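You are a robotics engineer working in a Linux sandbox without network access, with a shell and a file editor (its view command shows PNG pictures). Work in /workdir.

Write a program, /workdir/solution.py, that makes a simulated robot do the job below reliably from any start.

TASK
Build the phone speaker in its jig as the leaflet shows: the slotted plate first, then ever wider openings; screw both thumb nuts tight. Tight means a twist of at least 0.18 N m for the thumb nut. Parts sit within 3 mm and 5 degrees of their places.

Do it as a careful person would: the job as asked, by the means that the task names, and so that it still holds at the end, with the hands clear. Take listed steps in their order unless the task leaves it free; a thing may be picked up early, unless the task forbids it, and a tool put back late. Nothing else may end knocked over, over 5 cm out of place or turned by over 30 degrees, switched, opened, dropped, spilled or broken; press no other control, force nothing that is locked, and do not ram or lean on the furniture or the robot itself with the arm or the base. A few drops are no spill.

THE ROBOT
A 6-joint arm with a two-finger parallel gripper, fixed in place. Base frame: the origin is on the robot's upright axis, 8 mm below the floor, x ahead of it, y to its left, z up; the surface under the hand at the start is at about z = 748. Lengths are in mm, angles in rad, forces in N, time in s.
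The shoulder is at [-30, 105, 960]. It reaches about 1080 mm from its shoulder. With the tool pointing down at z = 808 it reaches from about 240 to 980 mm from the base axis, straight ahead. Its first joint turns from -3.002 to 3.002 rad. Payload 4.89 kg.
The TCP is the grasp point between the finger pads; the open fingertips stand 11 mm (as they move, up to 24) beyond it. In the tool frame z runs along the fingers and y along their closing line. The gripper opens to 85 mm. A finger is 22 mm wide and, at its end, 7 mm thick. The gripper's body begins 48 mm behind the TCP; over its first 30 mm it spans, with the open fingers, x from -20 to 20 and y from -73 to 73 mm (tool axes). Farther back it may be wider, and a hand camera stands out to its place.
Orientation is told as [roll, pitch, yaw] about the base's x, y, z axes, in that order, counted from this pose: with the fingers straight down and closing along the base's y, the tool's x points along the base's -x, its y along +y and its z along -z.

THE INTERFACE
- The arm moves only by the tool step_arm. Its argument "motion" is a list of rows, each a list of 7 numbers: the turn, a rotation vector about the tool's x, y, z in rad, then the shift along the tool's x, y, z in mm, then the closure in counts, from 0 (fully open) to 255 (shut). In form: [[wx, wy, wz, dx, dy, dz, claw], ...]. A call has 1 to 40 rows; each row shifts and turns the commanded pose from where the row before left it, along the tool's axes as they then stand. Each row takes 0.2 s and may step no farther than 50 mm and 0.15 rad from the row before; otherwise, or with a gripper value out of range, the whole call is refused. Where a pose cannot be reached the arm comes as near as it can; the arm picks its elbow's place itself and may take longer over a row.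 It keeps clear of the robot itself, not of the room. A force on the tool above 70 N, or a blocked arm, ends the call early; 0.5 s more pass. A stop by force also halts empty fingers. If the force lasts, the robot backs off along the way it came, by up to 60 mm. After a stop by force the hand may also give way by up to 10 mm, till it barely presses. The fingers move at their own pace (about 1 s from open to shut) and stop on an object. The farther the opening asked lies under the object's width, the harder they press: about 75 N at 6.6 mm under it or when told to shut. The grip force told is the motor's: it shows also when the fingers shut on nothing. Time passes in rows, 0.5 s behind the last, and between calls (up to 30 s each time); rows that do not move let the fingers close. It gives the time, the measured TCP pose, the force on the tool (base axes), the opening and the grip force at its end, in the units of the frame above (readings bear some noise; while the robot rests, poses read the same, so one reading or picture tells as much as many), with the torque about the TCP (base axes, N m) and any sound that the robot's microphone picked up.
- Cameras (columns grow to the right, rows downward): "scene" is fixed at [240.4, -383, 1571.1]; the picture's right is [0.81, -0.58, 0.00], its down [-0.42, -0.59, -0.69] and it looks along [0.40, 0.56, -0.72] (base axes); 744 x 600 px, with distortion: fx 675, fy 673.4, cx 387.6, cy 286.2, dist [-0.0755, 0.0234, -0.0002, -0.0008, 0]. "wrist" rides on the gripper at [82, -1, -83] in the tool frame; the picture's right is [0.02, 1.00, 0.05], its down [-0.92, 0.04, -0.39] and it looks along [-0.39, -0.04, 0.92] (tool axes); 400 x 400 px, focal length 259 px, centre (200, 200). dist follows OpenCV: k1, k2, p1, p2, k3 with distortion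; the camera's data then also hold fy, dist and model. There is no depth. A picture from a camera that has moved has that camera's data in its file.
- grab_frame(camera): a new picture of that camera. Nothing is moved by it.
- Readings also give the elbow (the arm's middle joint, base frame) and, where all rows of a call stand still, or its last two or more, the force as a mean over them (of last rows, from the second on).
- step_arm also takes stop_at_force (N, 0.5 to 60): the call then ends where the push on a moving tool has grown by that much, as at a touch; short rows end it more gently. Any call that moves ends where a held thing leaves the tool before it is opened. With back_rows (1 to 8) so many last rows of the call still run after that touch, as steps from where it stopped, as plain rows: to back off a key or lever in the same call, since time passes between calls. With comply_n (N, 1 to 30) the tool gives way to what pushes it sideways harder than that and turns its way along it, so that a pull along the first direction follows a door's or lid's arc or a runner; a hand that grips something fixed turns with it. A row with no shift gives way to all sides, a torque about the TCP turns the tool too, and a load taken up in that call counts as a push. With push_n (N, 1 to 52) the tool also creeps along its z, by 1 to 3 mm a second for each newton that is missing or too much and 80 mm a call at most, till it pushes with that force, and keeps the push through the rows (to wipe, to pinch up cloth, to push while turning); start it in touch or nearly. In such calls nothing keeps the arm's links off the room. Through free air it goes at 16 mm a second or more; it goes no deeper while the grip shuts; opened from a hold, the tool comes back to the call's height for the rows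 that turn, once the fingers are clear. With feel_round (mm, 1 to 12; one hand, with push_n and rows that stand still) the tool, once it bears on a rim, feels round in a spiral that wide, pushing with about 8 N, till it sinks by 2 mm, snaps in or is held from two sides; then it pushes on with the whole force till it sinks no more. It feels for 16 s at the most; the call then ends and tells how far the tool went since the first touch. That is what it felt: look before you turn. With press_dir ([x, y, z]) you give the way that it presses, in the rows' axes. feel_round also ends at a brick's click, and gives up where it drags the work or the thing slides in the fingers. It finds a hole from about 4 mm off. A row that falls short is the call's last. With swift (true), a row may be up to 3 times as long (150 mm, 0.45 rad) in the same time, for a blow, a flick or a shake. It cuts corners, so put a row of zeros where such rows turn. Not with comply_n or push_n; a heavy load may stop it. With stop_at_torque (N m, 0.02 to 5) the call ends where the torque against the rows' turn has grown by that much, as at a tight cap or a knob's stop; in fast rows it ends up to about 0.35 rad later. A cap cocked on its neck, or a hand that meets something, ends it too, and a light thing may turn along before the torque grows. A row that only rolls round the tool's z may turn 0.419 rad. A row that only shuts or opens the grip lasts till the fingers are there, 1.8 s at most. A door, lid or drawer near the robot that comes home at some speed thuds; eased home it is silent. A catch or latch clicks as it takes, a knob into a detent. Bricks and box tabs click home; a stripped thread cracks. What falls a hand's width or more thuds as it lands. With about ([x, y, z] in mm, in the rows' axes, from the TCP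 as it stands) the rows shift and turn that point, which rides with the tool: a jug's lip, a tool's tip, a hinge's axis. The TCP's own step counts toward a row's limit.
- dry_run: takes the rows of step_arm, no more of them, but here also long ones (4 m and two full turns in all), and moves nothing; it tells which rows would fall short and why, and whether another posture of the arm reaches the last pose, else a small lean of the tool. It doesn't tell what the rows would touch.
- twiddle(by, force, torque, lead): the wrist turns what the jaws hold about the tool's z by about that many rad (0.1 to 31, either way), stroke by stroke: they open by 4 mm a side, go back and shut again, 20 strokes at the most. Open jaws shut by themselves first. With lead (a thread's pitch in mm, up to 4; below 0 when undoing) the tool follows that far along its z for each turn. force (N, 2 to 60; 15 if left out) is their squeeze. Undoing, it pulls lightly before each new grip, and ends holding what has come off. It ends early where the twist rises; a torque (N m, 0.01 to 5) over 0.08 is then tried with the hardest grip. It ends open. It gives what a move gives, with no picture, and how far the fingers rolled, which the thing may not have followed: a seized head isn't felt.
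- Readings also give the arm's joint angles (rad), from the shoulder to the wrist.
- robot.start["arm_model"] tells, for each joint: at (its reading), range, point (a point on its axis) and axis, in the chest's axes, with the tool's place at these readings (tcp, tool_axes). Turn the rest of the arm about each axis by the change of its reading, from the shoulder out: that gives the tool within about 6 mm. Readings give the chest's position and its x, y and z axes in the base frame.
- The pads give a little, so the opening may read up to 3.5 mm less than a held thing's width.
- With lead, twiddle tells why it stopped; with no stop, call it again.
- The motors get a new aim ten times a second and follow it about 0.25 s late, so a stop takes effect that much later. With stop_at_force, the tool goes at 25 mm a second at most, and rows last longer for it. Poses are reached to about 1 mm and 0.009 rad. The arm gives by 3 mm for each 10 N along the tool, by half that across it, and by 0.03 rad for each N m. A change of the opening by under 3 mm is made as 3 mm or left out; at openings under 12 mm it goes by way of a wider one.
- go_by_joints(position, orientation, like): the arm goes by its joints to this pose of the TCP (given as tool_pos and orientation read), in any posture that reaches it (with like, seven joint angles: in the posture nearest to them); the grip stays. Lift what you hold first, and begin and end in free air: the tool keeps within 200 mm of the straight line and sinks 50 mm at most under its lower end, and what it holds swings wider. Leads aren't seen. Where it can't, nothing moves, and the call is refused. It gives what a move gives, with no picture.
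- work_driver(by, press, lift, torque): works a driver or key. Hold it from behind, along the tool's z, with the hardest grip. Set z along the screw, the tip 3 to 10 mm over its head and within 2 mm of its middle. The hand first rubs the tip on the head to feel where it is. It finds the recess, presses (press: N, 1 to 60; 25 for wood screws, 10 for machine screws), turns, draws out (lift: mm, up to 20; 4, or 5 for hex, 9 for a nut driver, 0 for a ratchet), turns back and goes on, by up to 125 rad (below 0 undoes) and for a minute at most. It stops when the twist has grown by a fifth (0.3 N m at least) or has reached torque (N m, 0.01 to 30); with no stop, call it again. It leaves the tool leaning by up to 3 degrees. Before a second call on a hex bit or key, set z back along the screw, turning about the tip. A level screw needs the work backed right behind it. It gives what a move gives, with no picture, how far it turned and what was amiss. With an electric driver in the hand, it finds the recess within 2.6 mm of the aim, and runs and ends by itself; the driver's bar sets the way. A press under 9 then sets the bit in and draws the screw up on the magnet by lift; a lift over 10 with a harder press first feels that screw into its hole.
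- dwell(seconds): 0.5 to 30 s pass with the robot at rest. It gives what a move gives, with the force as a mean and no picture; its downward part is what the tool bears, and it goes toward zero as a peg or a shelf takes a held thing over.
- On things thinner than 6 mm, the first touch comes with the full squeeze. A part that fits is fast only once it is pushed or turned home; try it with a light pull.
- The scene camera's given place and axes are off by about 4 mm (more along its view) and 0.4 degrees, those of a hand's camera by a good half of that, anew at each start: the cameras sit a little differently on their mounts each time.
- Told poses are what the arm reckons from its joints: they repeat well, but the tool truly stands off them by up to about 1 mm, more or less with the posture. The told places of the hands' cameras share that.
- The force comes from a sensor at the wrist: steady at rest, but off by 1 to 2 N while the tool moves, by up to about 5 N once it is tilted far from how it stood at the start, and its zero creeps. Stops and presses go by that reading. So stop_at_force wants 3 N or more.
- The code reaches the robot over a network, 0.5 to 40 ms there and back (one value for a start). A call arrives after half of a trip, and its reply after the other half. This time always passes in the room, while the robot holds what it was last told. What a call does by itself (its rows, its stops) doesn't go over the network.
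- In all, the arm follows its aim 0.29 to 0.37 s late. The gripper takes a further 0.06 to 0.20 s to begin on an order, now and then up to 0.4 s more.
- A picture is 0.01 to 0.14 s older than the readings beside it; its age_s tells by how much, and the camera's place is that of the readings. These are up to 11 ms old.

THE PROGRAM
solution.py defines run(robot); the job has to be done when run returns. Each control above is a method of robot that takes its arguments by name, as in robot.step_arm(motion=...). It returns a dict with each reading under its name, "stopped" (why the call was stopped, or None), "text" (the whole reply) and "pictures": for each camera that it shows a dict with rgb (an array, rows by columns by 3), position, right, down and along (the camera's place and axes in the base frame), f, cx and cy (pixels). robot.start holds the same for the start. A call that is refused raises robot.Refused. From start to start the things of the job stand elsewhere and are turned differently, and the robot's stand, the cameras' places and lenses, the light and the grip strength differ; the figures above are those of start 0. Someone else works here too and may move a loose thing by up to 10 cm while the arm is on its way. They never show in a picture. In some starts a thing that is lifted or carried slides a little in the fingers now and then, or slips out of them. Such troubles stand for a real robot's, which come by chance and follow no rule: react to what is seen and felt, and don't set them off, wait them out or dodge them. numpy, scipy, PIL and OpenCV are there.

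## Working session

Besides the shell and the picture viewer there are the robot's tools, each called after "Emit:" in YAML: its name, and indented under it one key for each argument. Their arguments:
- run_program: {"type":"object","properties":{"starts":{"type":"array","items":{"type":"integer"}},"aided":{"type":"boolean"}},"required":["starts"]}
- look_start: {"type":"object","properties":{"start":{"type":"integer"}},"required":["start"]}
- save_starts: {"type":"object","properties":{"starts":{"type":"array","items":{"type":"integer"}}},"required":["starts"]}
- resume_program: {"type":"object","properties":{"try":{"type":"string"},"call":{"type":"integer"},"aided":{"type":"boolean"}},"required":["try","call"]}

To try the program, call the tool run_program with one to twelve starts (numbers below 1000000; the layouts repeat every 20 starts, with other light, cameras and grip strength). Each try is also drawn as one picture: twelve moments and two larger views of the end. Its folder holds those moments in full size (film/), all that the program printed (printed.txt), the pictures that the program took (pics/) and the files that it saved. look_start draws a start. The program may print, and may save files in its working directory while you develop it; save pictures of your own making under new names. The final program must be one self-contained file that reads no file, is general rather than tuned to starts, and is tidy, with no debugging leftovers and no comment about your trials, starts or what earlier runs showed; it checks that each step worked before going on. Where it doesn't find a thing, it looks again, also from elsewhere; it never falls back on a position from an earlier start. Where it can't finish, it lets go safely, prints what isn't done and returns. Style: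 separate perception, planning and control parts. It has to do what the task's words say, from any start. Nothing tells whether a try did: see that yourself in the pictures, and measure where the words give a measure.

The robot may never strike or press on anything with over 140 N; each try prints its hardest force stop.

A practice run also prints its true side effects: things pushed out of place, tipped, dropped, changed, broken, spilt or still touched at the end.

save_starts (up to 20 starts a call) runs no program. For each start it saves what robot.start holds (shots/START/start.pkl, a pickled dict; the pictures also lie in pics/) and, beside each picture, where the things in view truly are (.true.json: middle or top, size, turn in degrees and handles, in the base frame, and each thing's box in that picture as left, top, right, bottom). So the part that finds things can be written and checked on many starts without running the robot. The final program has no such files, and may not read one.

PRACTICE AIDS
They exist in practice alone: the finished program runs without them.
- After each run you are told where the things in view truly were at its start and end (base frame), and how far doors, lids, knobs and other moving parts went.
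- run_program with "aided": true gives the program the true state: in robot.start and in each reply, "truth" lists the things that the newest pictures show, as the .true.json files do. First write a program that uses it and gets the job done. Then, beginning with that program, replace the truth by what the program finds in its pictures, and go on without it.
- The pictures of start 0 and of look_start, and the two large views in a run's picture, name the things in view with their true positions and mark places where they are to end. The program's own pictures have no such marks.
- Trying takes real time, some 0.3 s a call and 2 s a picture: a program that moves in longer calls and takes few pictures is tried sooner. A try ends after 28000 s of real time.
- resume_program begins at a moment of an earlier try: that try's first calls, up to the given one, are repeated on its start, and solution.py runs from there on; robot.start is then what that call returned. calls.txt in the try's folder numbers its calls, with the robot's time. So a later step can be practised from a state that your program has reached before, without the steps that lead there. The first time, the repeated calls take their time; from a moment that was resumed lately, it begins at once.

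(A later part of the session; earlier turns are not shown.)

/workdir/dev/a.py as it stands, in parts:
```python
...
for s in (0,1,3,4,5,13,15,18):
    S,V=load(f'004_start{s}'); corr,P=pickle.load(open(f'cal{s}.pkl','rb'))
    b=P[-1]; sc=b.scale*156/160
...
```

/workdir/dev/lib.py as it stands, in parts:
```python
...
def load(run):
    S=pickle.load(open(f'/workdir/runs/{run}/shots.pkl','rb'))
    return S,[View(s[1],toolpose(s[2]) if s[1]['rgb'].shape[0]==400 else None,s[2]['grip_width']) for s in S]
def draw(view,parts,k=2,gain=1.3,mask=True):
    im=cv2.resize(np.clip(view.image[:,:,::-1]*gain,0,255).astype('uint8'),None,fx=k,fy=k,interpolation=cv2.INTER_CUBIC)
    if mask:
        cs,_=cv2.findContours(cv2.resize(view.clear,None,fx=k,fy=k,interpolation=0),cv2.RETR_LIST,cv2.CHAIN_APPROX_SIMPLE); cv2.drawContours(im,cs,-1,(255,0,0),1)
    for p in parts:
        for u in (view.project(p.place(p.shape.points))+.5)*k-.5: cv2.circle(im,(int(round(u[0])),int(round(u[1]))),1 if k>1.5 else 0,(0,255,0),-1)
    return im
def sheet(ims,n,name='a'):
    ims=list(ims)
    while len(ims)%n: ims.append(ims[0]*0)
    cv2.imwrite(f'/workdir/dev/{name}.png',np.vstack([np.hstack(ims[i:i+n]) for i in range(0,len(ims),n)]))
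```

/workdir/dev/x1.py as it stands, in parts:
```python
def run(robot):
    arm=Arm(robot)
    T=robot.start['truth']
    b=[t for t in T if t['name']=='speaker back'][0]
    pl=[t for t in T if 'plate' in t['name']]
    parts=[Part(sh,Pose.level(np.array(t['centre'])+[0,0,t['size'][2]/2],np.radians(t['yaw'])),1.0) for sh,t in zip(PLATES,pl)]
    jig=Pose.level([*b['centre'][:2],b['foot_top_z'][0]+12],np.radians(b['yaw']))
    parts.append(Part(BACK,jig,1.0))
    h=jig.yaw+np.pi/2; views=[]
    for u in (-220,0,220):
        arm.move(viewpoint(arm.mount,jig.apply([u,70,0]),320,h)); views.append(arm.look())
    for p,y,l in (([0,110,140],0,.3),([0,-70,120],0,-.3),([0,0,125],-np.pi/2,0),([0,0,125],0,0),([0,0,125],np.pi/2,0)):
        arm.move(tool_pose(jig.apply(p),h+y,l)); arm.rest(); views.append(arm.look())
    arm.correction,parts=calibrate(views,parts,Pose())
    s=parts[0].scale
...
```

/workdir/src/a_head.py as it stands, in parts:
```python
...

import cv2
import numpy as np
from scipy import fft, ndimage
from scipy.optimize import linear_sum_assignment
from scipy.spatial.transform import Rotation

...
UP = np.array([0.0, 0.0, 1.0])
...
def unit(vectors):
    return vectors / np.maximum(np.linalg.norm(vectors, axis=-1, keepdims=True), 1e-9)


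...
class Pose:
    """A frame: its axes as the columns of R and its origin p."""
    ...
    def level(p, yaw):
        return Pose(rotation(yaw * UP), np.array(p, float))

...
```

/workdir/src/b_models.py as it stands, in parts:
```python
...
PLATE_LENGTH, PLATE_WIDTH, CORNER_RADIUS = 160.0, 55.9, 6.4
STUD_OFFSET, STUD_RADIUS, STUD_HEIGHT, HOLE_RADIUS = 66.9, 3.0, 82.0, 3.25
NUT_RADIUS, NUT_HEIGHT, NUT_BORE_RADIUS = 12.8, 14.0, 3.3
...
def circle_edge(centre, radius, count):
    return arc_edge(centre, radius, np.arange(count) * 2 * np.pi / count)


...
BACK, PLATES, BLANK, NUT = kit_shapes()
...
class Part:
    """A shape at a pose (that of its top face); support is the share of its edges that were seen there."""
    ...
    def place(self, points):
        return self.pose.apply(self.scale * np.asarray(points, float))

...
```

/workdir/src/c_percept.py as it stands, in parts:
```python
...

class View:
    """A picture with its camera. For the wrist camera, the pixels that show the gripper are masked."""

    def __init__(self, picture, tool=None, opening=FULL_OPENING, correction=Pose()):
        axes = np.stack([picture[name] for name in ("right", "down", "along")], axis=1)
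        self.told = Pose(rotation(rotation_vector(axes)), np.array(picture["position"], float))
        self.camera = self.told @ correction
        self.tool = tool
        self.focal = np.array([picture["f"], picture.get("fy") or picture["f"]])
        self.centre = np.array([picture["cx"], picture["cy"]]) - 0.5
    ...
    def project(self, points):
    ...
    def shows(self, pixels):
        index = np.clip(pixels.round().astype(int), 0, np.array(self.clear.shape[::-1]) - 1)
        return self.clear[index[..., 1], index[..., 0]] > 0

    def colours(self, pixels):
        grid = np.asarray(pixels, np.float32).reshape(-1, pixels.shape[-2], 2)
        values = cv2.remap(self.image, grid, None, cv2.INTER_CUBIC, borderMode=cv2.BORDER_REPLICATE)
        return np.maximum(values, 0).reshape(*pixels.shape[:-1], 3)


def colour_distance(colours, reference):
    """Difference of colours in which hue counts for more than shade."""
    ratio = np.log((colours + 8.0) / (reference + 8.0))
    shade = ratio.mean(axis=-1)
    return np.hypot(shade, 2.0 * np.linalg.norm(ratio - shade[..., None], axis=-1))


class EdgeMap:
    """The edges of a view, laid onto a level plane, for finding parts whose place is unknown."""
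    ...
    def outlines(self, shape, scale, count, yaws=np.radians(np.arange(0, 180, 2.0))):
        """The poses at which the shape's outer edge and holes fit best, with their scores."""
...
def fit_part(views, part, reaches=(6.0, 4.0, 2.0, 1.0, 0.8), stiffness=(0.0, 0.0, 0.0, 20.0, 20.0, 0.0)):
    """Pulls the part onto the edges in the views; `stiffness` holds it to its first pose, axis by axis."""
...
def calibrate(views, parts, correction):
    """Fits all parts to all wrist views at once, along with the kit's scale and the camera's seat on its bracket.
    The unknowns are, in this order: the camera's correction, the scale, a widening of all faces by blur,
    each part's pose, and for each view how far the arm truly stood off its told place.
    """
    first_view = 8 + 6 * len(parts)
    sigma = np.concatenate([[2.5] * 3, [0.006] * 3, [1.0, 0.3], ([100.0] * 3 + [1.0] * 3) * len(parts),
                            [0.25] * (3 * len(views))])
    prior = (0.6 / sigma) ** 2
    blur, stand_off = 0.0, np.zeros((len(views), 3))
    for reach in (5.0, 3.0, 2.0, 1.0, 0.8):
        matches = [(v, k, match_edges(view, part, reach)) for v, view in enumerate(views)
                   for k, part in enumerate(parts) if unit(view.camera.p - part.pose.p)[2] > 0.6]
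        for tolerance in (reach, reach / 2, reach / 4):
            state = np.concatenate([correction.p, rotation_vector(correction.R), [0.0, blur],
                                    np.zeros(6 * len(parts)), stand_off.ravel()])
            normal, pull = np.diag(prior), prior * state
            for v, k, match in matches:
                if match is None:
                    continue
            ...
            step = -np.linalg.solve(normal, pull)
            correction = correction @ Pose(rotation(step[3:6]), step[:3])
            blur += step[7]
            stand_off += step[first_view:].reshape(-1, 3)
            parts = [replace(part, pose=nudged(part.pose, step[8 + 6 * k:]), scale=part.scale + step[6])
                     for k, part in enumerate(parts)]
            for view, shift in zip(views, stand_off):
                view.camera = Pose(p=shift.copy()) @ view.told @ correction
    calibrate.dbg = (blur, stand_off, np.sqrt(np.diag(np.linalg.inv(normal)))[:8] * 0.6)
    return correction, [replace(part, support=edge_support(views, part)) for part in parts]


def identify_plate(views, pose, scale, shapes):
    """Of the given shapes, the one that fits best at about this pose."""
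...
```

View /workdir/dev/a.png

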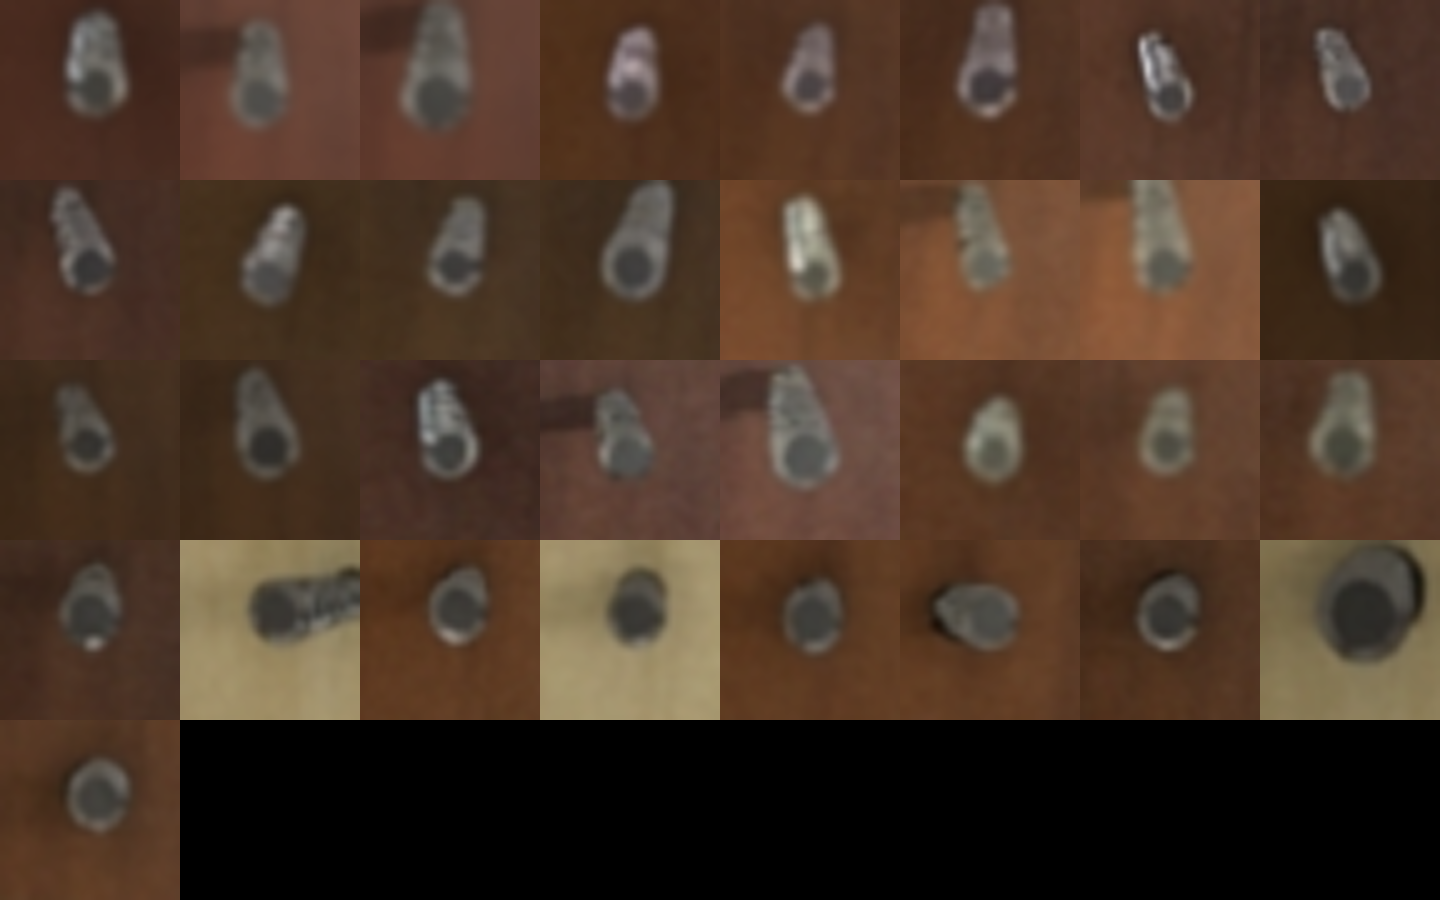

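```bash
cd /workdir; python - <<'E'
import re
s=open('src/c_percept.py').read()
s=s.replace("    calibrate.dbg = (blur, stand_off, np.sqrt(np.diag(np.linalg.inv(normal)))[:8] * 0.6)\n","")
s=s.replace("for reach in (5.0, 3.0, 2.0, 1.0, 0.8):\n        matches = [(v, k,","for reach in (7.0, 5.0, 3.0, 2.0, 1.0, 0.8):\n        matches = [(v, k,")
s=s.rstrip('\n')+'''


def find_plates(view, centre, radius, scale, shapes=tuple(PLATES)):
    """The plates that a view shows around a place, each in the pose that fits best."""
    found = [identify_plate([view], pose, scale, shapes)
             for pose, _ in EdgeMap(view, centre, radius).outlines(BLANK, scale, 13)]
    found.sort(key=lambda plate: plate.support)
    return list({plate.shape: plate for plate in found if plate.support > SURE}.values())


def find_nuts(view, centre, radius, scale):
    """The thumb nuts that a view shows lying flat around a place, the clearest first."""
    found = [fit_part([view], Part(NUT, pose, scale), (3.0, 2.0, 1.0, 0.8), LEVEL_AND_UNTURNED)
             for pose, _ in EdgeMap(view, centre, radius).outlines(NUT, scale, 8, yaws=[0.0])]
    return sorted((nut for nut in found if nut.support > SURE and is_brass(face_colour(view, nut))),
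                  key=lambda nut: -nut.support)


def face_colour(view, part):
    return np.median(view.colours(view.project(part.place(part.shape.face))), axis=0)


def is_brass(colours):
    red, green, blue = np.moveaxis(colours + 4.0, -1, 0)
    return (green > 0.55 * red) & (green < 1.1 * red) & (blue < 0.55 * green)


def stud_evidence(view, back):
    """The share of both studs' length along which the picture shows something unlike what lies on either side."""
    shares = []
    for side in (-1, 1):
        axis = back.place([side * STUD_OFFSET, 0, 0]) + back.scale * np.linspace(10, STUD_HEIGHT - 2, 20)[:, None] * UP
        across = unit(np.cross(UP, view.camera.p - axis[0]))
        lines = axis + np.arange(-3, 3.1, 0.5)[:, None, None] * across
        left, middle, right = (view.colours(view.project(lines + 6.0 * k * across)) for k in (-1, 0, 1))
        contrast = np.minimum(colour_distance(middle, left), colour_distance(middle, right))
        shares.append(((contrast > 0.25) & view.shows(view.project(lines))).mean(axis=1).max())
    return min(shares)


def find_back(view, centre, radius, scale):
    """The speaker's back: a plate's outline with two studs standing on it. None if the view doesn't show it."""
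    found = [fit_part([view], Part(BACK, pose, scale), stiffness=LEVEL)
             for pose, _ in EdgeMap(view, centre, radius).outlines(BACK, scale, 25)]
    found = [replace(back, support=back.support * stud_evidence(view, back)) for back in found]
    find_back.dbg = sorted(found, key=lambda b: -b.support)
    return max((back for back in found if back.support > 0.4), key=lambda back: back.support, default=None)


def find_stud(view, tip, scale):
    """The middle of a stud's chamfered end near `tip`, seen from above. None if there is none."""
    steps = np.arange(-5.0, 5.05, 0.1)
    centres = tip + np.stack([*np.meshgrid(steps, steps), np.zeros((len(steps),) * 2)], axis=-1).reshape(-1, 1, 3)
    ring = np.pad(circle_edge((0, 0), 1.0, 32)[:, :2], ((0, 0), (0, 1)))
    score = 0.0
    for radius in (STUD_END_RADIUS, STUD_RADIUS):
        inner, outer = (view.colours(view.project(centres + (scale * radius + gap) * ring)) for gap in (-0.4, 0.4))
        score += np.sqrt(colour_distance(inner, outer)).mean(axis=1) / 2
    find_stud.dbg = score
    return centres[score.argmax(), 0] if score.max() > 1.3 * np.median(score) else None


def size_factor(sightings):
    """How much larger the plates are than was assumed, from (view, plate) pairs that show them from several places."""
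    factors = []
    for (view_a, a), (view_b, b) in combinations(sightings, 2):
        baseline = view_b.camera.p - view_a.camera.p
        if a.shape is b.shape and np.linalg.norm(baseline) > 150:
            apparent = baseline + a.pose.p - b.pose.p
            factors.append(baseline @ apparent / (apparent @ apparent))
    return float(np.median(factors)) if factors else 1.0


def resized(view, part, factor):
    """The part that looks the same in this view but is larger, and so farther away, by a factor."""
    position = view.camera.p + factor * (part.pose.p - view.camera.p)
    return replace(part, pose=Pose(part.pose.R, position), scale=factor * part.scale)


'''
s=s.replace('''class View:
''','''SURE, LIKELY = 0.72, 0.55
LEVEL = (0.0, 0.0, 0.0, 1e9, 1e9, 0.0)
LEVEL_AND_UNTURNED = (0.0, 0.0, 0.0, 1e9, 1e9, 1e9)


class View:
''',1)
open('src/c_percept.py','w').write(s)
s=open('src/a_head.py').read()
s=s.replace("from scipy.optimize import linear_sum_assignment\n","").replace("replace\n\nimport cv2","replace\nfrom itertools import combinations, product\n\nimport cv2")
open('src/a_head.py','w').write(s)
s=open('src/b_models.py').read()
s=s.replace("STUD_OFFSET, STUD_RADIUS, STUD_HEIGHT, HOLE_RADIUS = 66.9, 3.0, 82.0, 3.25","STUD_OFFSET, STUD_HEIGHT, STUD_RADIUS, STUD_END_RADIUS, HOLE_RADIUS = 66.9, 82.0, 3.0, 2.05, 3.25")
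open('src/b_models.py','w').write(s)
E
cd dev; cat > t6.py <<'E'
from lib import *
for s in (0,1,3,4,5,13,15,18):
    S,V=load(f'004_start{s}'); T=S[0][3]; t0=time.time()
    b=[t for t in T if 'back' in t['name']][0]; pl=[t for t in T if 'plate' in t['name']]
    c=np.mean([t['centre'] for t in pl],0); c[2]=775
    back=find_back(V[0],c,330,0.965)
    print(s,'back',[(round(x.support,2),int(np.linalg.norm(x.pose.p[:2]-b['centre'][:2]))) for x in find_back.dbg[:5]],round(time.time()-t0,1))
    sight=[(v,p) for v in V[:4] for p in find_plates(v,[*c[:2],back.pose.p[2]+4],400,0.965)]
    k=size_factor(sight); print('   n',len(sight),len({p.shape for v,p in sight}),'L',k*.965*160,pl[0]['size'][0],round(time.time()-t0,1))
    P=list({p.shape:resized(v,p,k) for v,p in sorted(sight,key=lambda x:x[1].support)}.values()); P.sort(key=lambda p:PLATES.index(p.shape))
    corr,P=calibrate([V[i] for i in (0,1,2,3,5,7)],P+[resized(V[0],back,k)],Pose())
    d=np.array([p.pose.p-pl[PLATES.index(p.shape)]['centre']-UP*p.thickness/2 for p in P[:-1]])
    print('   corr',corr.p,'L',P[0].scale*160,'d',d.mean(0),d.std(0),'back',P[-1].pose.p-[*b['centre'][:2],b['foot_top_z'][0]+12*P[0].scale],np.array([p.support for p in P]),round(time.time()-t0,1))
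    sc=P[0].scale; b=P[-1]
    for v in V[1:4]:
        for n in find_nuts(v,[*c[:2],b.pose.p[2]+2],450,sc): print('      nut',min((n.pose.p-t['centre']-UP*7 for t in T if 'nut' in t['name']),key=np.linalg.norm),round(n.support,2),face_colour(v,n))
    for v in (V[5],V[7]):
        tips=[b.place([sd*STUD_OFFSET,0,0])+UP*STUD_HEIGHT*sc for sd in (-1,1)]; tip=min(tips,key=lambda t:np.linalg.norm(t-v.camera.p))
        q=find_stud(v,tip,sc); print('      stud',None if q is None else q-tip,find_stud.dbg.max(),np.median(find_stud.dbg))
E
python t6.py
```

```text
0 back [(np.float64(0.28), 291), (np.float64(0.17), 197), (np.float64(0.14), 298), (np.float64(0.05), 96), (np.float64(0.04), 9)] 0.5Traceback (most recent call last):
  File "/workdir/dev/t6.py", line 8, in <module>
    sight=[(v,p) for v in V[:4] for p in find_plates(v,[*c[:2],back.pose.p[2]+4],400,0.965)]
                                                               ^^^^^^^^^
AttributeError: 'NoneType' object has no attribute 'pose'
```

```bash
cd /workdir/dev; cat > a.py <<'E'
from lib import *
ims=[]
for s in (0,1,3,4,5,13,15,18):
    S,V=load(f'004_start{s}'); T=S[0][3]; t0=time.time()
    b=[t for t in T if 'back' in t['name']][0]; pl=[t for t in T if 'plate' in t['name']]
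    c=np.mean([t['centre'] for t in pl],0); c[2]=775
    O=EdgeMap(V[0],c,330).outlines(BACK,.965,25)
    near=[(i,p,sc) for i,(p,sc) in enumerate(O) if np.linalg.norm(p.p[:2]-b['centre'][:2])<25]
    F=[fit_part([V[0]],Part(BACK,p,.965),stiffness=LEVEL) for i,p,sc in near]
    tr=Part(BACK,Pose.level([*b['centre'][:2],b['foot_top_z'][0]+12],np.radians(b['yaw'])),pl[0]['size'][0]/160)
    print(s,[(i,round(sc,2),p.p-tr.pose.p,f.pose.p-tr.pose.p,round(f.support,2),stud_evidence(V[0],f)) for (i,p,sc),f in zip(near,F)],stud_evidence(V[0],tr))
    u=V[0].project(tr.pose.p)*4
    ims.append(cv2.getRectSubPix(draw(V[0],F,4),(700,330),tuple(map(float,u))))
sheet(ims,2)
E
python a.py
```

```text
0 [(20, 0.54, array([-8. ,  9.5, -4. ]), array([-5.45,  7.4 ,  2.84]), 0.89, np.float64(0.05)), (23, 0.5, array([ -2. , -14.5,  -4. ]), array([ -1.15, -11.25,   3.08]), 0.84, np.float64(0.0))] 0.9
1 [(11, 0.58, array([-1.75,  2.  , -6.  ]), array([-0.54,  1.6 , -2.59]), 0.91, np.float64(1.0))] 1.0
3 [(22, 0.52, array([ 2.12, -1.  , 14.  ]), array([-1.42,  1.42, -5.52]), 0.86, np.float64(1.0))] 1.0
4 [(15, 0.53, array([3.75, 3.5 , 8.  ]), array([2.46, 1.72, 5.17]), 0.9, np.float64(1.0))] 1.0
5 [(13, 0.6, array([-0.88,  8.88,  2.  ]), array([0.25, 6.64, 1.91]), 0.79, np.float64(0.55))] 0.8
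13 [(11, 0.6, array([-0.38,  5.38, 12.  ]), array([ 0.08,  5.66, 13.99]), 0.73, np.float64(0.4)), (14, 0.59, array([-1.88, -9.62, 12.  ]), array([-1.97, -9.08, 14.96]), 0.71, np.float64(0.75))] 0.8
15 [(13, 0.62, array([0.  , 5.88, 7.  ]), array([-0.64,  6.32,  7.53]), 0.89, np.float64(0.1))] 0.7
18 [(16, 0.55, array([ 4.75, -1.  ,  9.  ]), array([ 5.32, -1.38, 11.7 ]), 0.79, np.float64(0.65))] 0.95
```

View /workdir/dev/a.png

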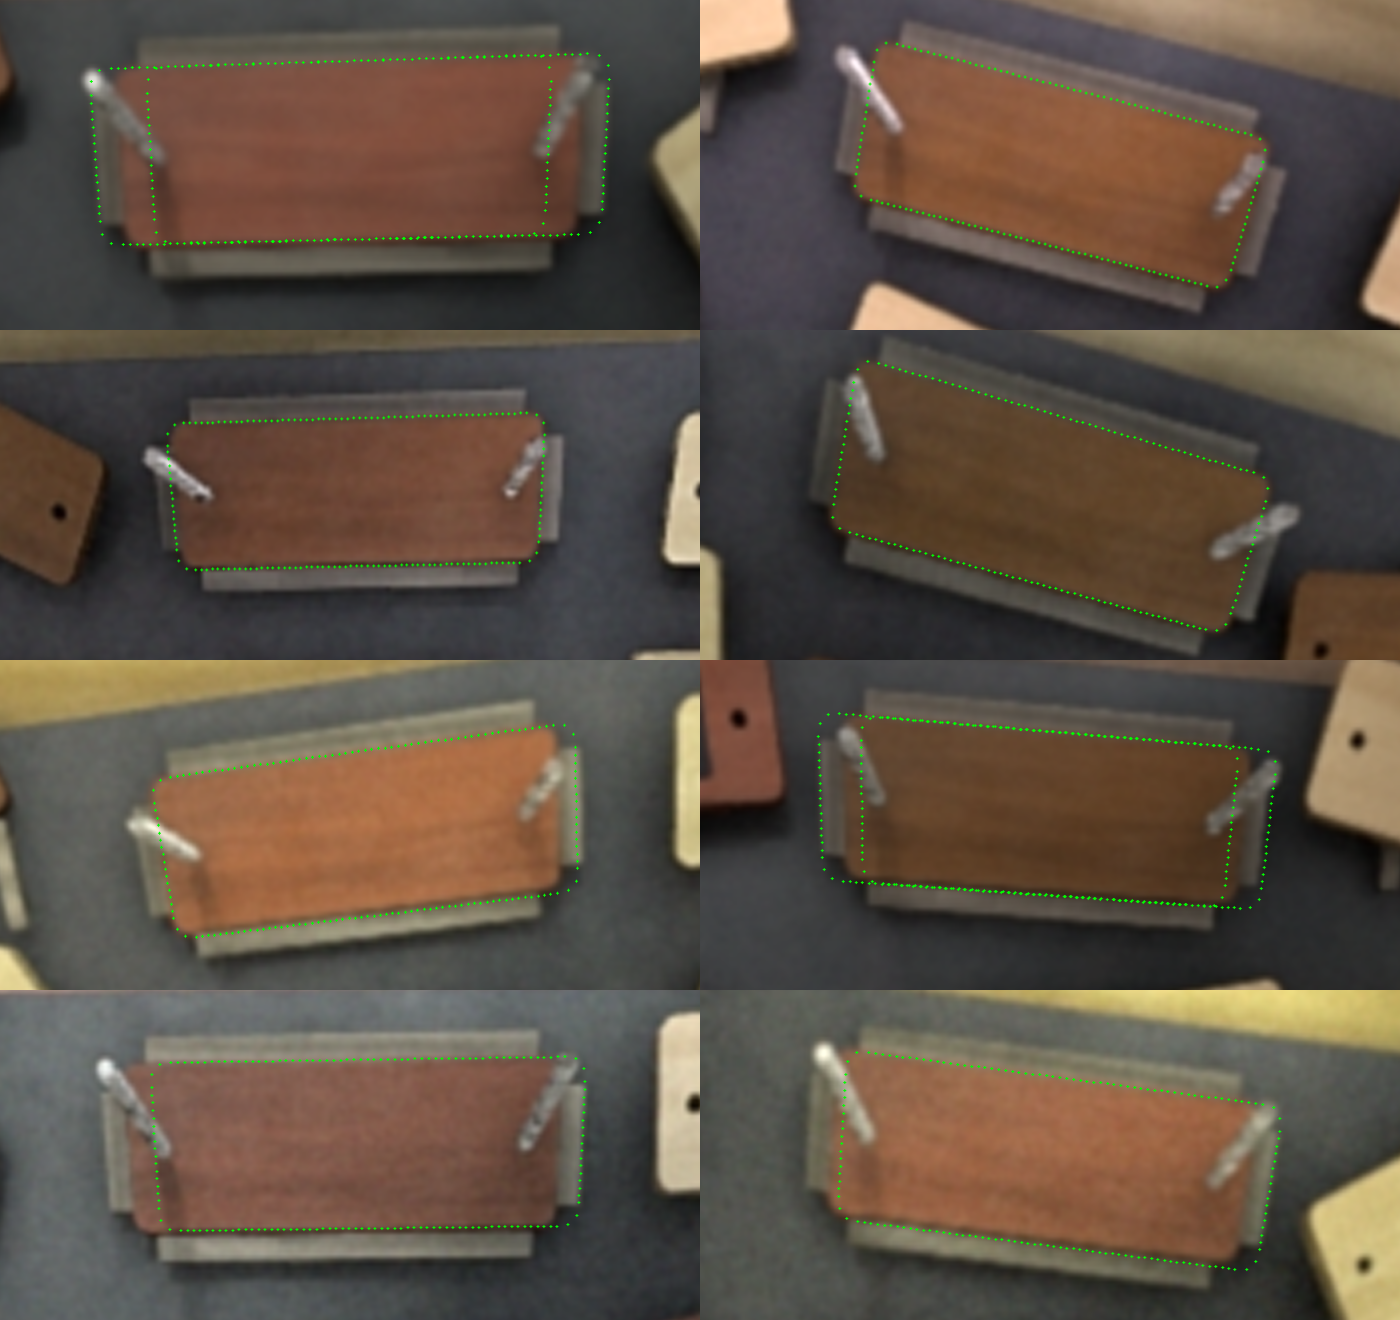

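```bash
cd /workdir; python - <<'E'
s=open('src/c_percept.py').read()
a=s.index("def find_back("); b=s.index("def find_stud(")
s=s[:a]+'''def centred_on_colour(view, part):
    """The part, slid to where its outline best parts the face's colour from other colours; support tells how well."""
    shifts = np.array(list(product(np.arange(-20.0, 20.1, 1.0), np.arange(-10.0, 10.1, 1.0), [0.0])))
    colour = face_colour(view, part)
    inside, outside = (np.minimum(2.0 * colour_distance(view.colours(view.project(
        part.place(shifts[:, None] + part.shape.points + gap * part.shape.normals))), colour), 1.0) for gap in (-3, 3))
    score = (outside - inside).mean(axis=1)
    return replace(part, pose=Pose(part.pose.R, part.place(shifts[score.argmax()])), support=float(score.max()))


def find_back(view, centre, radius, scale):
    """The speaker's back: a plate's outline with two studs standing on it. None if the view doesn't show it."""
    guesses = [centred_on_colour(view, Part(BACK, pose, scale))
               for pose, _ in EdgeMap(view, centre, radius).outlines(BACK, scale, 50)]
    found = [fit_part([view], guess, (2.5, 1.5, 1.0), LEVEL) for guess in guesses if guess.support > 0.25]
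    found = [replace(back, support=back.support * stud_evidence(view, back)) for back in found]
    find_back.dbg = sorted(found, key=lambda b: -b.support)
    return max((back for back in found if back.support > 0.4), key=lambda back: back.support, default=None)


'''+s[b:]
open('src/c_percept.py','w').write(s)
E
cd dev; sed -i 's/back=find_back(V\[0\],c,330,0.965)/c[2]=np.median([p.pose.p[2] for p in find_plates(V[0],c,400,.965)])-4; back=find_back(V[0],c,330,0.965)/; s/(round(x.support,2),/(float(round(x.support,2)),/' t6.py; python t6.py
```

```text
0 back [(0.83, 3), (0.18, 286), (0.17, 197), (0.13, 276), (0.07, 255)] 2.6
   n 22 8 L 158.36221347438632 157.0 5.6
   corr [0.27 1.12 2.1 ] L 156.68009865976498 d [-0.64 -0.03  1.16] [0.25 0.24 0.6 ] back [-1.15 -0.67 -0.34] [0.98 0.98 0.97 0.98 0.96 1.   0.94 0.99 0.89] 5.9
      nut [-0.29 -1.05  4.8 ] 1.0 [80.51 62.51 14.1 ]
      nut [-0.23  1.8   3.61] 0.9 [122.69  96.47  25.85]
      stud [-1.  5.  0.] 0.55590165 0.27628765
      stud [1.  1.3 0. ] 0.52174413 0.24442273
1 back [(0.91, 1), (0.2, 95), (0.18, 204), (0.1, 224), (0.1, 266)] 2.3
   n 26 8 L 157.57625006817426 156.0 5.0
   corr [-0.78  0.03 -2.11] L 156.395460971063 d [ 0.42 -0.66 -0.43] [0.27 0.38 0.3 ] back [-0.66 -0.68 -1.69] [0.99 0.99 0.97 0.98 1.   1.   0.99 1.   0.87] 5.3
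      nut [ 0.74 -0.72  1.87] 1.0 [121.6   83.51  27.86]
      nut [ 0.36 -0.56  2.69] 1.0 [123.45  85.13  28.25]
      stud [0.1 5.  0. ] 0.60014904 0.30990696
      stud [ 0.4 -0.4  0. ] 0.6165333 0.2884691
3 back [(0.85, 3), (0.23, 276), (0.23, 276), (0.22, 265), (0.2, 95)] 2.4
   n 26 8 L 150.92204090849205 150.0 5.1
   corr [-2.04 -1.02  0.33] L 150.5022117826362 d [-0.43 -0.37 -0.64] [0.45 0.35 0.2 ] back [-0.42 -0.12 -0.85] [0.99 0.99 1.   0.97 1.   0.99 1.   1.   0.9 ] 5.5
      nut [-0.49  0.31 -3.18] 1.0 [93.17 70.56 17.43]
      nut [-1.14 -1.31 -3.34] 1.0 [104.4   79.31  20.24]
      stud [-1.2  4.3  0. ] 0.6458964 0.32036442
      stud [ 0.  -0.4  0. ] 0.6342499 0.28332105
4 back [(0.89, 2), (0.3, 174), (0.19, 98), (0.15, 102), (0.1, 274)] 2.6
   n 26 8 L 159.09168727252518 158.0 5.8
   corr [-0.01 -1.2  -2.76] L 158.5111416972472 d [ 1.17 -0.05  0.93] [0.36 0.38 0.32] back [-0.14 -0.16 -0.73] [1.   0.99 0.98 0.97 0.99 1.   0.98 0.99 0.88] 6.1
      nut [ 1.64 -0.71  2.16] 1.0 [105.38  78.    19.22]
      nut [0.28 0.37 3.17] 1.0 [106.48  79.35  18.76]
      stud [-1.4  5.   0. ] 0.5847422 0.29738808
      stud [ 0.1 -0.4  0. ] 0.59139156 0.28517482
5 back [(0.87, 0), (0.26, 265), (0.25, 99), (0.23, 264), (0.2, 186)] 2.4
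   n 25 8 L 153.32738260628756 152.0 5.3
   corr [-1.55 -0.25 -4.23] L 152.50754000901676 d [-0.19  0.22 -2.34] [0.37 0.29 0.31] back [-1.8   0.19 -3.97] [1.   1.   0.98 0.99 0.96 0.99 0.98 1.   0.89] 5.7
      nut [ 0.37 -0.28 -1.56] 1.0 [94.06 78.25 16.78]
      nut [-0.15  0.73 -0.43] 1.0 [112.61  93.04  20.46]
      stud [-4.1  3.9  0. ] 0.62770367 0.31625804
      stud [0.6 0.2 0. ] 0.5102863 0.25136155
13 back [(0.72, 4), (0.3, 96), (0.2, 280), (0.1, 276), (0.09, 191)] 2.4
   n 25 8 L 155.5906381573581 154.0 5.2
   corr [1.1  0.65 2.27] L 154.72087678621523 d [-0.03 -0.44  2.89] [0.33 0.32 0.27] back [-0.28 -0.5   2.29] [0.99 1.   0.99 0.98 1.   1.   1.   0.98 0.86] 5.6
      nut [ 0.37 -1.17  5.91] 1.0 [103.    69.32  28.39]
      nut [0.33 0.19 6.06] 1.0 [121.54  82.96  36.25]
      stud [0.1 4.5 0. ] 0.65792 0.31224638
      stud [ 0.4 -0.2  0. ] 0.61178225 0.2755334
15 back [(0.55, 2), (0.5, 2), (0.15, 277), (0.1, 98), (0.1, 199)] 2.4
   n 24 8 L 157.47816353464063 157.0 5.1
   corr [-0.02  0.96  3.24] L 157.27115911296454 d [-0.52 -0.9   1.  ] [0.35 0.22 0.49] back [-0.38 -0.28  2.24] [0.97 0.97 0.94 0.99 0.89 0.98 1.   1.   0.9 ] 5.4
      nut [-0.32 -1.41  2.22] 1.0 [133.36  98.76  30.65]
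      nut [-0.57  0.2   3.68] 1.0 [177.08 133.49  45.04]
      stud [0.2 0.2 0. ] 0.6257488 0.32715708
      stud [0.2 0.2 0. ] 0.53602576 0.26743758
18 back [(0.81, 4), (0.81, 4), (0.35, 192), (0.1, 263), (0.1, 99)] 2.3
   n 24 8 L 157.15675013454634 156.0 5.1
   corr [ 2.99  2.99 -2.51] L 155.631124307562 d [-0.25 -0.72  0.16] [0.35 0.46 0.61] back [-0.63  0.2  -1.11] [0.99 0.97 0.95 0.97 0.93 0.98 0.95 0.99 0.85] 5.5
      nut [-0.63 -3.63  4.91] 0.88 [113.71  92.93  31.42]
      nut [2.2  0.99 7.69] 0.95 [123.95 100.41  34.59]
      stud [3.1 2.4 0. ] 0.5433915 0.30451375
      stud [ 0.7 -0.4  0. ] 0.54427886 0.29535955
```

```bash
cd /workdir/dev; cat > a.py <<'E'
from lib import *
def T(s): return json.load(open(f'../shots/{s}/pics/000_scene.true.json'))['things']
R=[]
for s in range(20):
    al=[t for k in (0,20,40) for t in T(s+k)]
    pl=[t for t in al if t['name']=='horn plate' and t['tilt']==0]; sl=[t for t in al if 'slot' in t['name']][0]
    b=[t for t in al if 'back' in t['name']][0]; n=[t for t in al if 'nut' in t['name']][0]
    z=n['foot_top_z'][0]
    R.append([pl[0]['size'][0]/160,b['foot_top_z'][0]-z,b['foot_top_z'][1]-z,*b['size'],pl[0]['foot_top_z'][0]-z,pl[0]['foot_top_z'][1]-z,pl[0]['size'][1],pl[0]['size'][2],sl['size'][2],n['foot_top_z'][1]-z,*n['size']])
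R=np.array(R); R=R[R[:,0].argsort()]; print(R); print((R/R[:,:1]).mean(0)); print(set(tuple(t['size']) for s in range(60) for t in T(s) if 'board' in t['name']))
E
python a.py; grep -n "touch\|^back\|^corr\|^down\|nut on" ../runs/005_start7/log.txt | cut -c1-200;  grep -n "stopped" ../runs/003_start7/log.txt ../runs/003_start7/printed.txt | cut -c1-250 | head
```

```text
[[  0.93   0.    88.   148.    52.    87.     7.    15.    52.     8.    11.    13.    24.    24.    13.  ]
 [  0.93   0.    88.   149.    52.    88.     7.    15.    52.     8.    11.    13.    24.    24.    13.  ]
 [  0.93   0.    88.   149.    52.    88.     7.    15.    52.     8.    11.    13.    24.    24.    13.  ]
 [  0.94   0.    89.   150.    52.    89.     7.    15.    53.     8.    11.    13.    24.    24.    13.  ]
 [  0.94   0.    88.   150.    52.    88.     6.    15.    52.     8.    11.    13.    24.    24.    13.  ]
 [  0.95   0.    90.   152.    53.    90.     7.    15.    53.     9.    11.    13.    25.    25.    13.  ]
 [  0.96   0.    91.   154.    53.    91.     7.    16.    54.     9.    12.    14.    25.    25.    13.  ]
 [  0.96   0.    91.   154.    54.    91.     7.    15.    54.     9.    12.    14.    25.    25.    14.  ]
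 [  0.97   0.    92.   155.    54.    91.     7.    16.    54.     9.    12.    14.    25.    25.    14.  ]
 [  0.97   0.    92.   156.    54.    92.     7.    16.    55.     9.    12.    14.    25.    25.    14.  ]
 [  0.97   0.    93.   156.    54.    92.     7.    16.    55.     9.    12.    14.    25.    25.    14.  ]
 [  0.97   0.    92.   156.    54.    92.     7.    15.    55.     9.    12.    13.    25.    25.    14.  ]
 [  0.98   0.    93.   157.    55.    93.     7.    16.    55.     9.    12.    14.    26.    26.    14.  ]
 [  0.98   0.    93.   157.    55.    93.     7.    16.    55.     9.    12.    14.    25.    25.    14.  ]
 [  0.98   0.    93.   157.    55.    93.     7.    16.    55.     9.    12.    14.    26.    26.    14.  ]
 [  0.98   0.    93.   157.    55.    93.     7.    16.    55.     9.    12.    14.    26.    26.    14.  ]
 [  0.99   0.    94.   158.    55.    94.     7.    16.    55.     9.    12.    14.    26.    26.    14.  ]
 [  0.99   0.    93.   158.    55.    93.     7.    16.    55.     9.    12.    14.    26.    26.    14.  ]
 [  0.99   0.    94.   158.    55.    93.     7.    16.    55.     9.    12.    14.    26.    26.    14.  ]
 [  1.     0.    94.   160.    56.    94.     7.    16.    56.     9.    12.    14.    26.    26.    14.  ]]
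[  1.     0.    94.67 160.    55.75  94.47   7.2   16.15  56.01   9.05  12.11  14.13  25.98  25.98  14.13]
{(695.0, 276.0, 26.0), (716.0, 285.0, 27.0), (705.0, 280.0, 27.0), (712.0, 283.0, 27.0), (675.0, 268.0, 25.0), (715.0, 284.0, 27.0), (719.0, 286.0, 27.0), (681.0, 271.0, 26.0), (686.0, 272.0, 26.0), (711.0, 282.0, 27.0), (722.0, 287.0, 27.0), (711.0, 283.0, 27.0), (701.0, 278.0, 26.0), (717.0, 285.0, 27.0), (718.0, 285.0, 27.0), (728.0, 289.0, 27.0)}
23:corr [-0.94 -0.11  2.28] scale 160.28866395103503 jig [602.33  88.22 773.97] rv[-0.54  0.2 ] yaw -78.43
25:back [601.93  89.24 776.46] rv[ 0. -0.] yaw -78.41 0.8525641025641025
30:touch 14 14.4 786.9 [-0.5  0.4  0.9] tip z 761.9424719637518
39:touch 25 25.2 786.4 [-0.4 -0.1  0.7] tip z 761.9089387601897
45:touch 54 54.4 782.8 [-0.6 -0.5  0.6] tip z 762.3008571498543
51:touch 66 66.5 779.8 [-0.6 -0.3  0.4] tip z 762.2930560426115
81:down True [ 1.69 -0.48  9.75] rv[0.53 0.37] yaw 0.07 exp 12.021649796327665
116:down True [ 0.46 -0.19 18.22] rv[0.07 0.13] yaw 0.05 exp 21.06357442946296
151:down True [ 1.25 -0.03 27.28] rv[-0.09  0.17] yaw -0.04 exp 30.105499062598255
186:down True [-0.37  0.12 35.42] rv[0.04 0.36] yaw 0.12 exp 39.14742369573355
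220:down True [ 0.75  2.05 43.52] rv[0.83 0.26] yaw -0.04 exp 48.189348328868846
249:down True [ 0.13  0.8  52.33] rv[ 0.14 -0.1 ] yaw -0.05 exp 57.23127296200414
279:  #187 t293.5 step2 {'push_n': 10,'feel_round': 3} p[601.7,89.1,851.9] o[0.0,0.009,1.761] F[0.1,-0.9,10.0] T[0.0,0.04,-0.03] w49.6 g3.0 mean force: [-0.5,-0.37,7.75] | the tool went since the firs
284:down True [ 0.21 -0.04 61.31] rv[-0.1  -0.18] yaw -0.65 exp 66.27319759513944
318:down True [-0.38  0.16 70.91] rv[0.31 0.14] yaw -0.09 exp 75.31512222827473
344:nut on False [-66.84  -0.05  91.81] rv[-0.11 -0.17] yaw 90.52
380:nut on False [67.1   0.7  89.28] rv[ 0.23 -0.  ] yaw 90.29
../runs/003_start7/printed.txt:17:dict_keys(['stopped', 'text', 't', 'tool_pos', 'orientation', 'force', 'torque', 'grip_width', 'grip_force', 'joint angles', 'elbow', "joints allow a turn about the tool's z of", 'chest position', 'chest axes', 'trut
../runs/003_start7/printed.txt:18:taken dict_keys(['stopped', 'text', 'taken', 'truth', 'pictures'])grep: ../runs/003_start7/log.txt: No such file or directory
```

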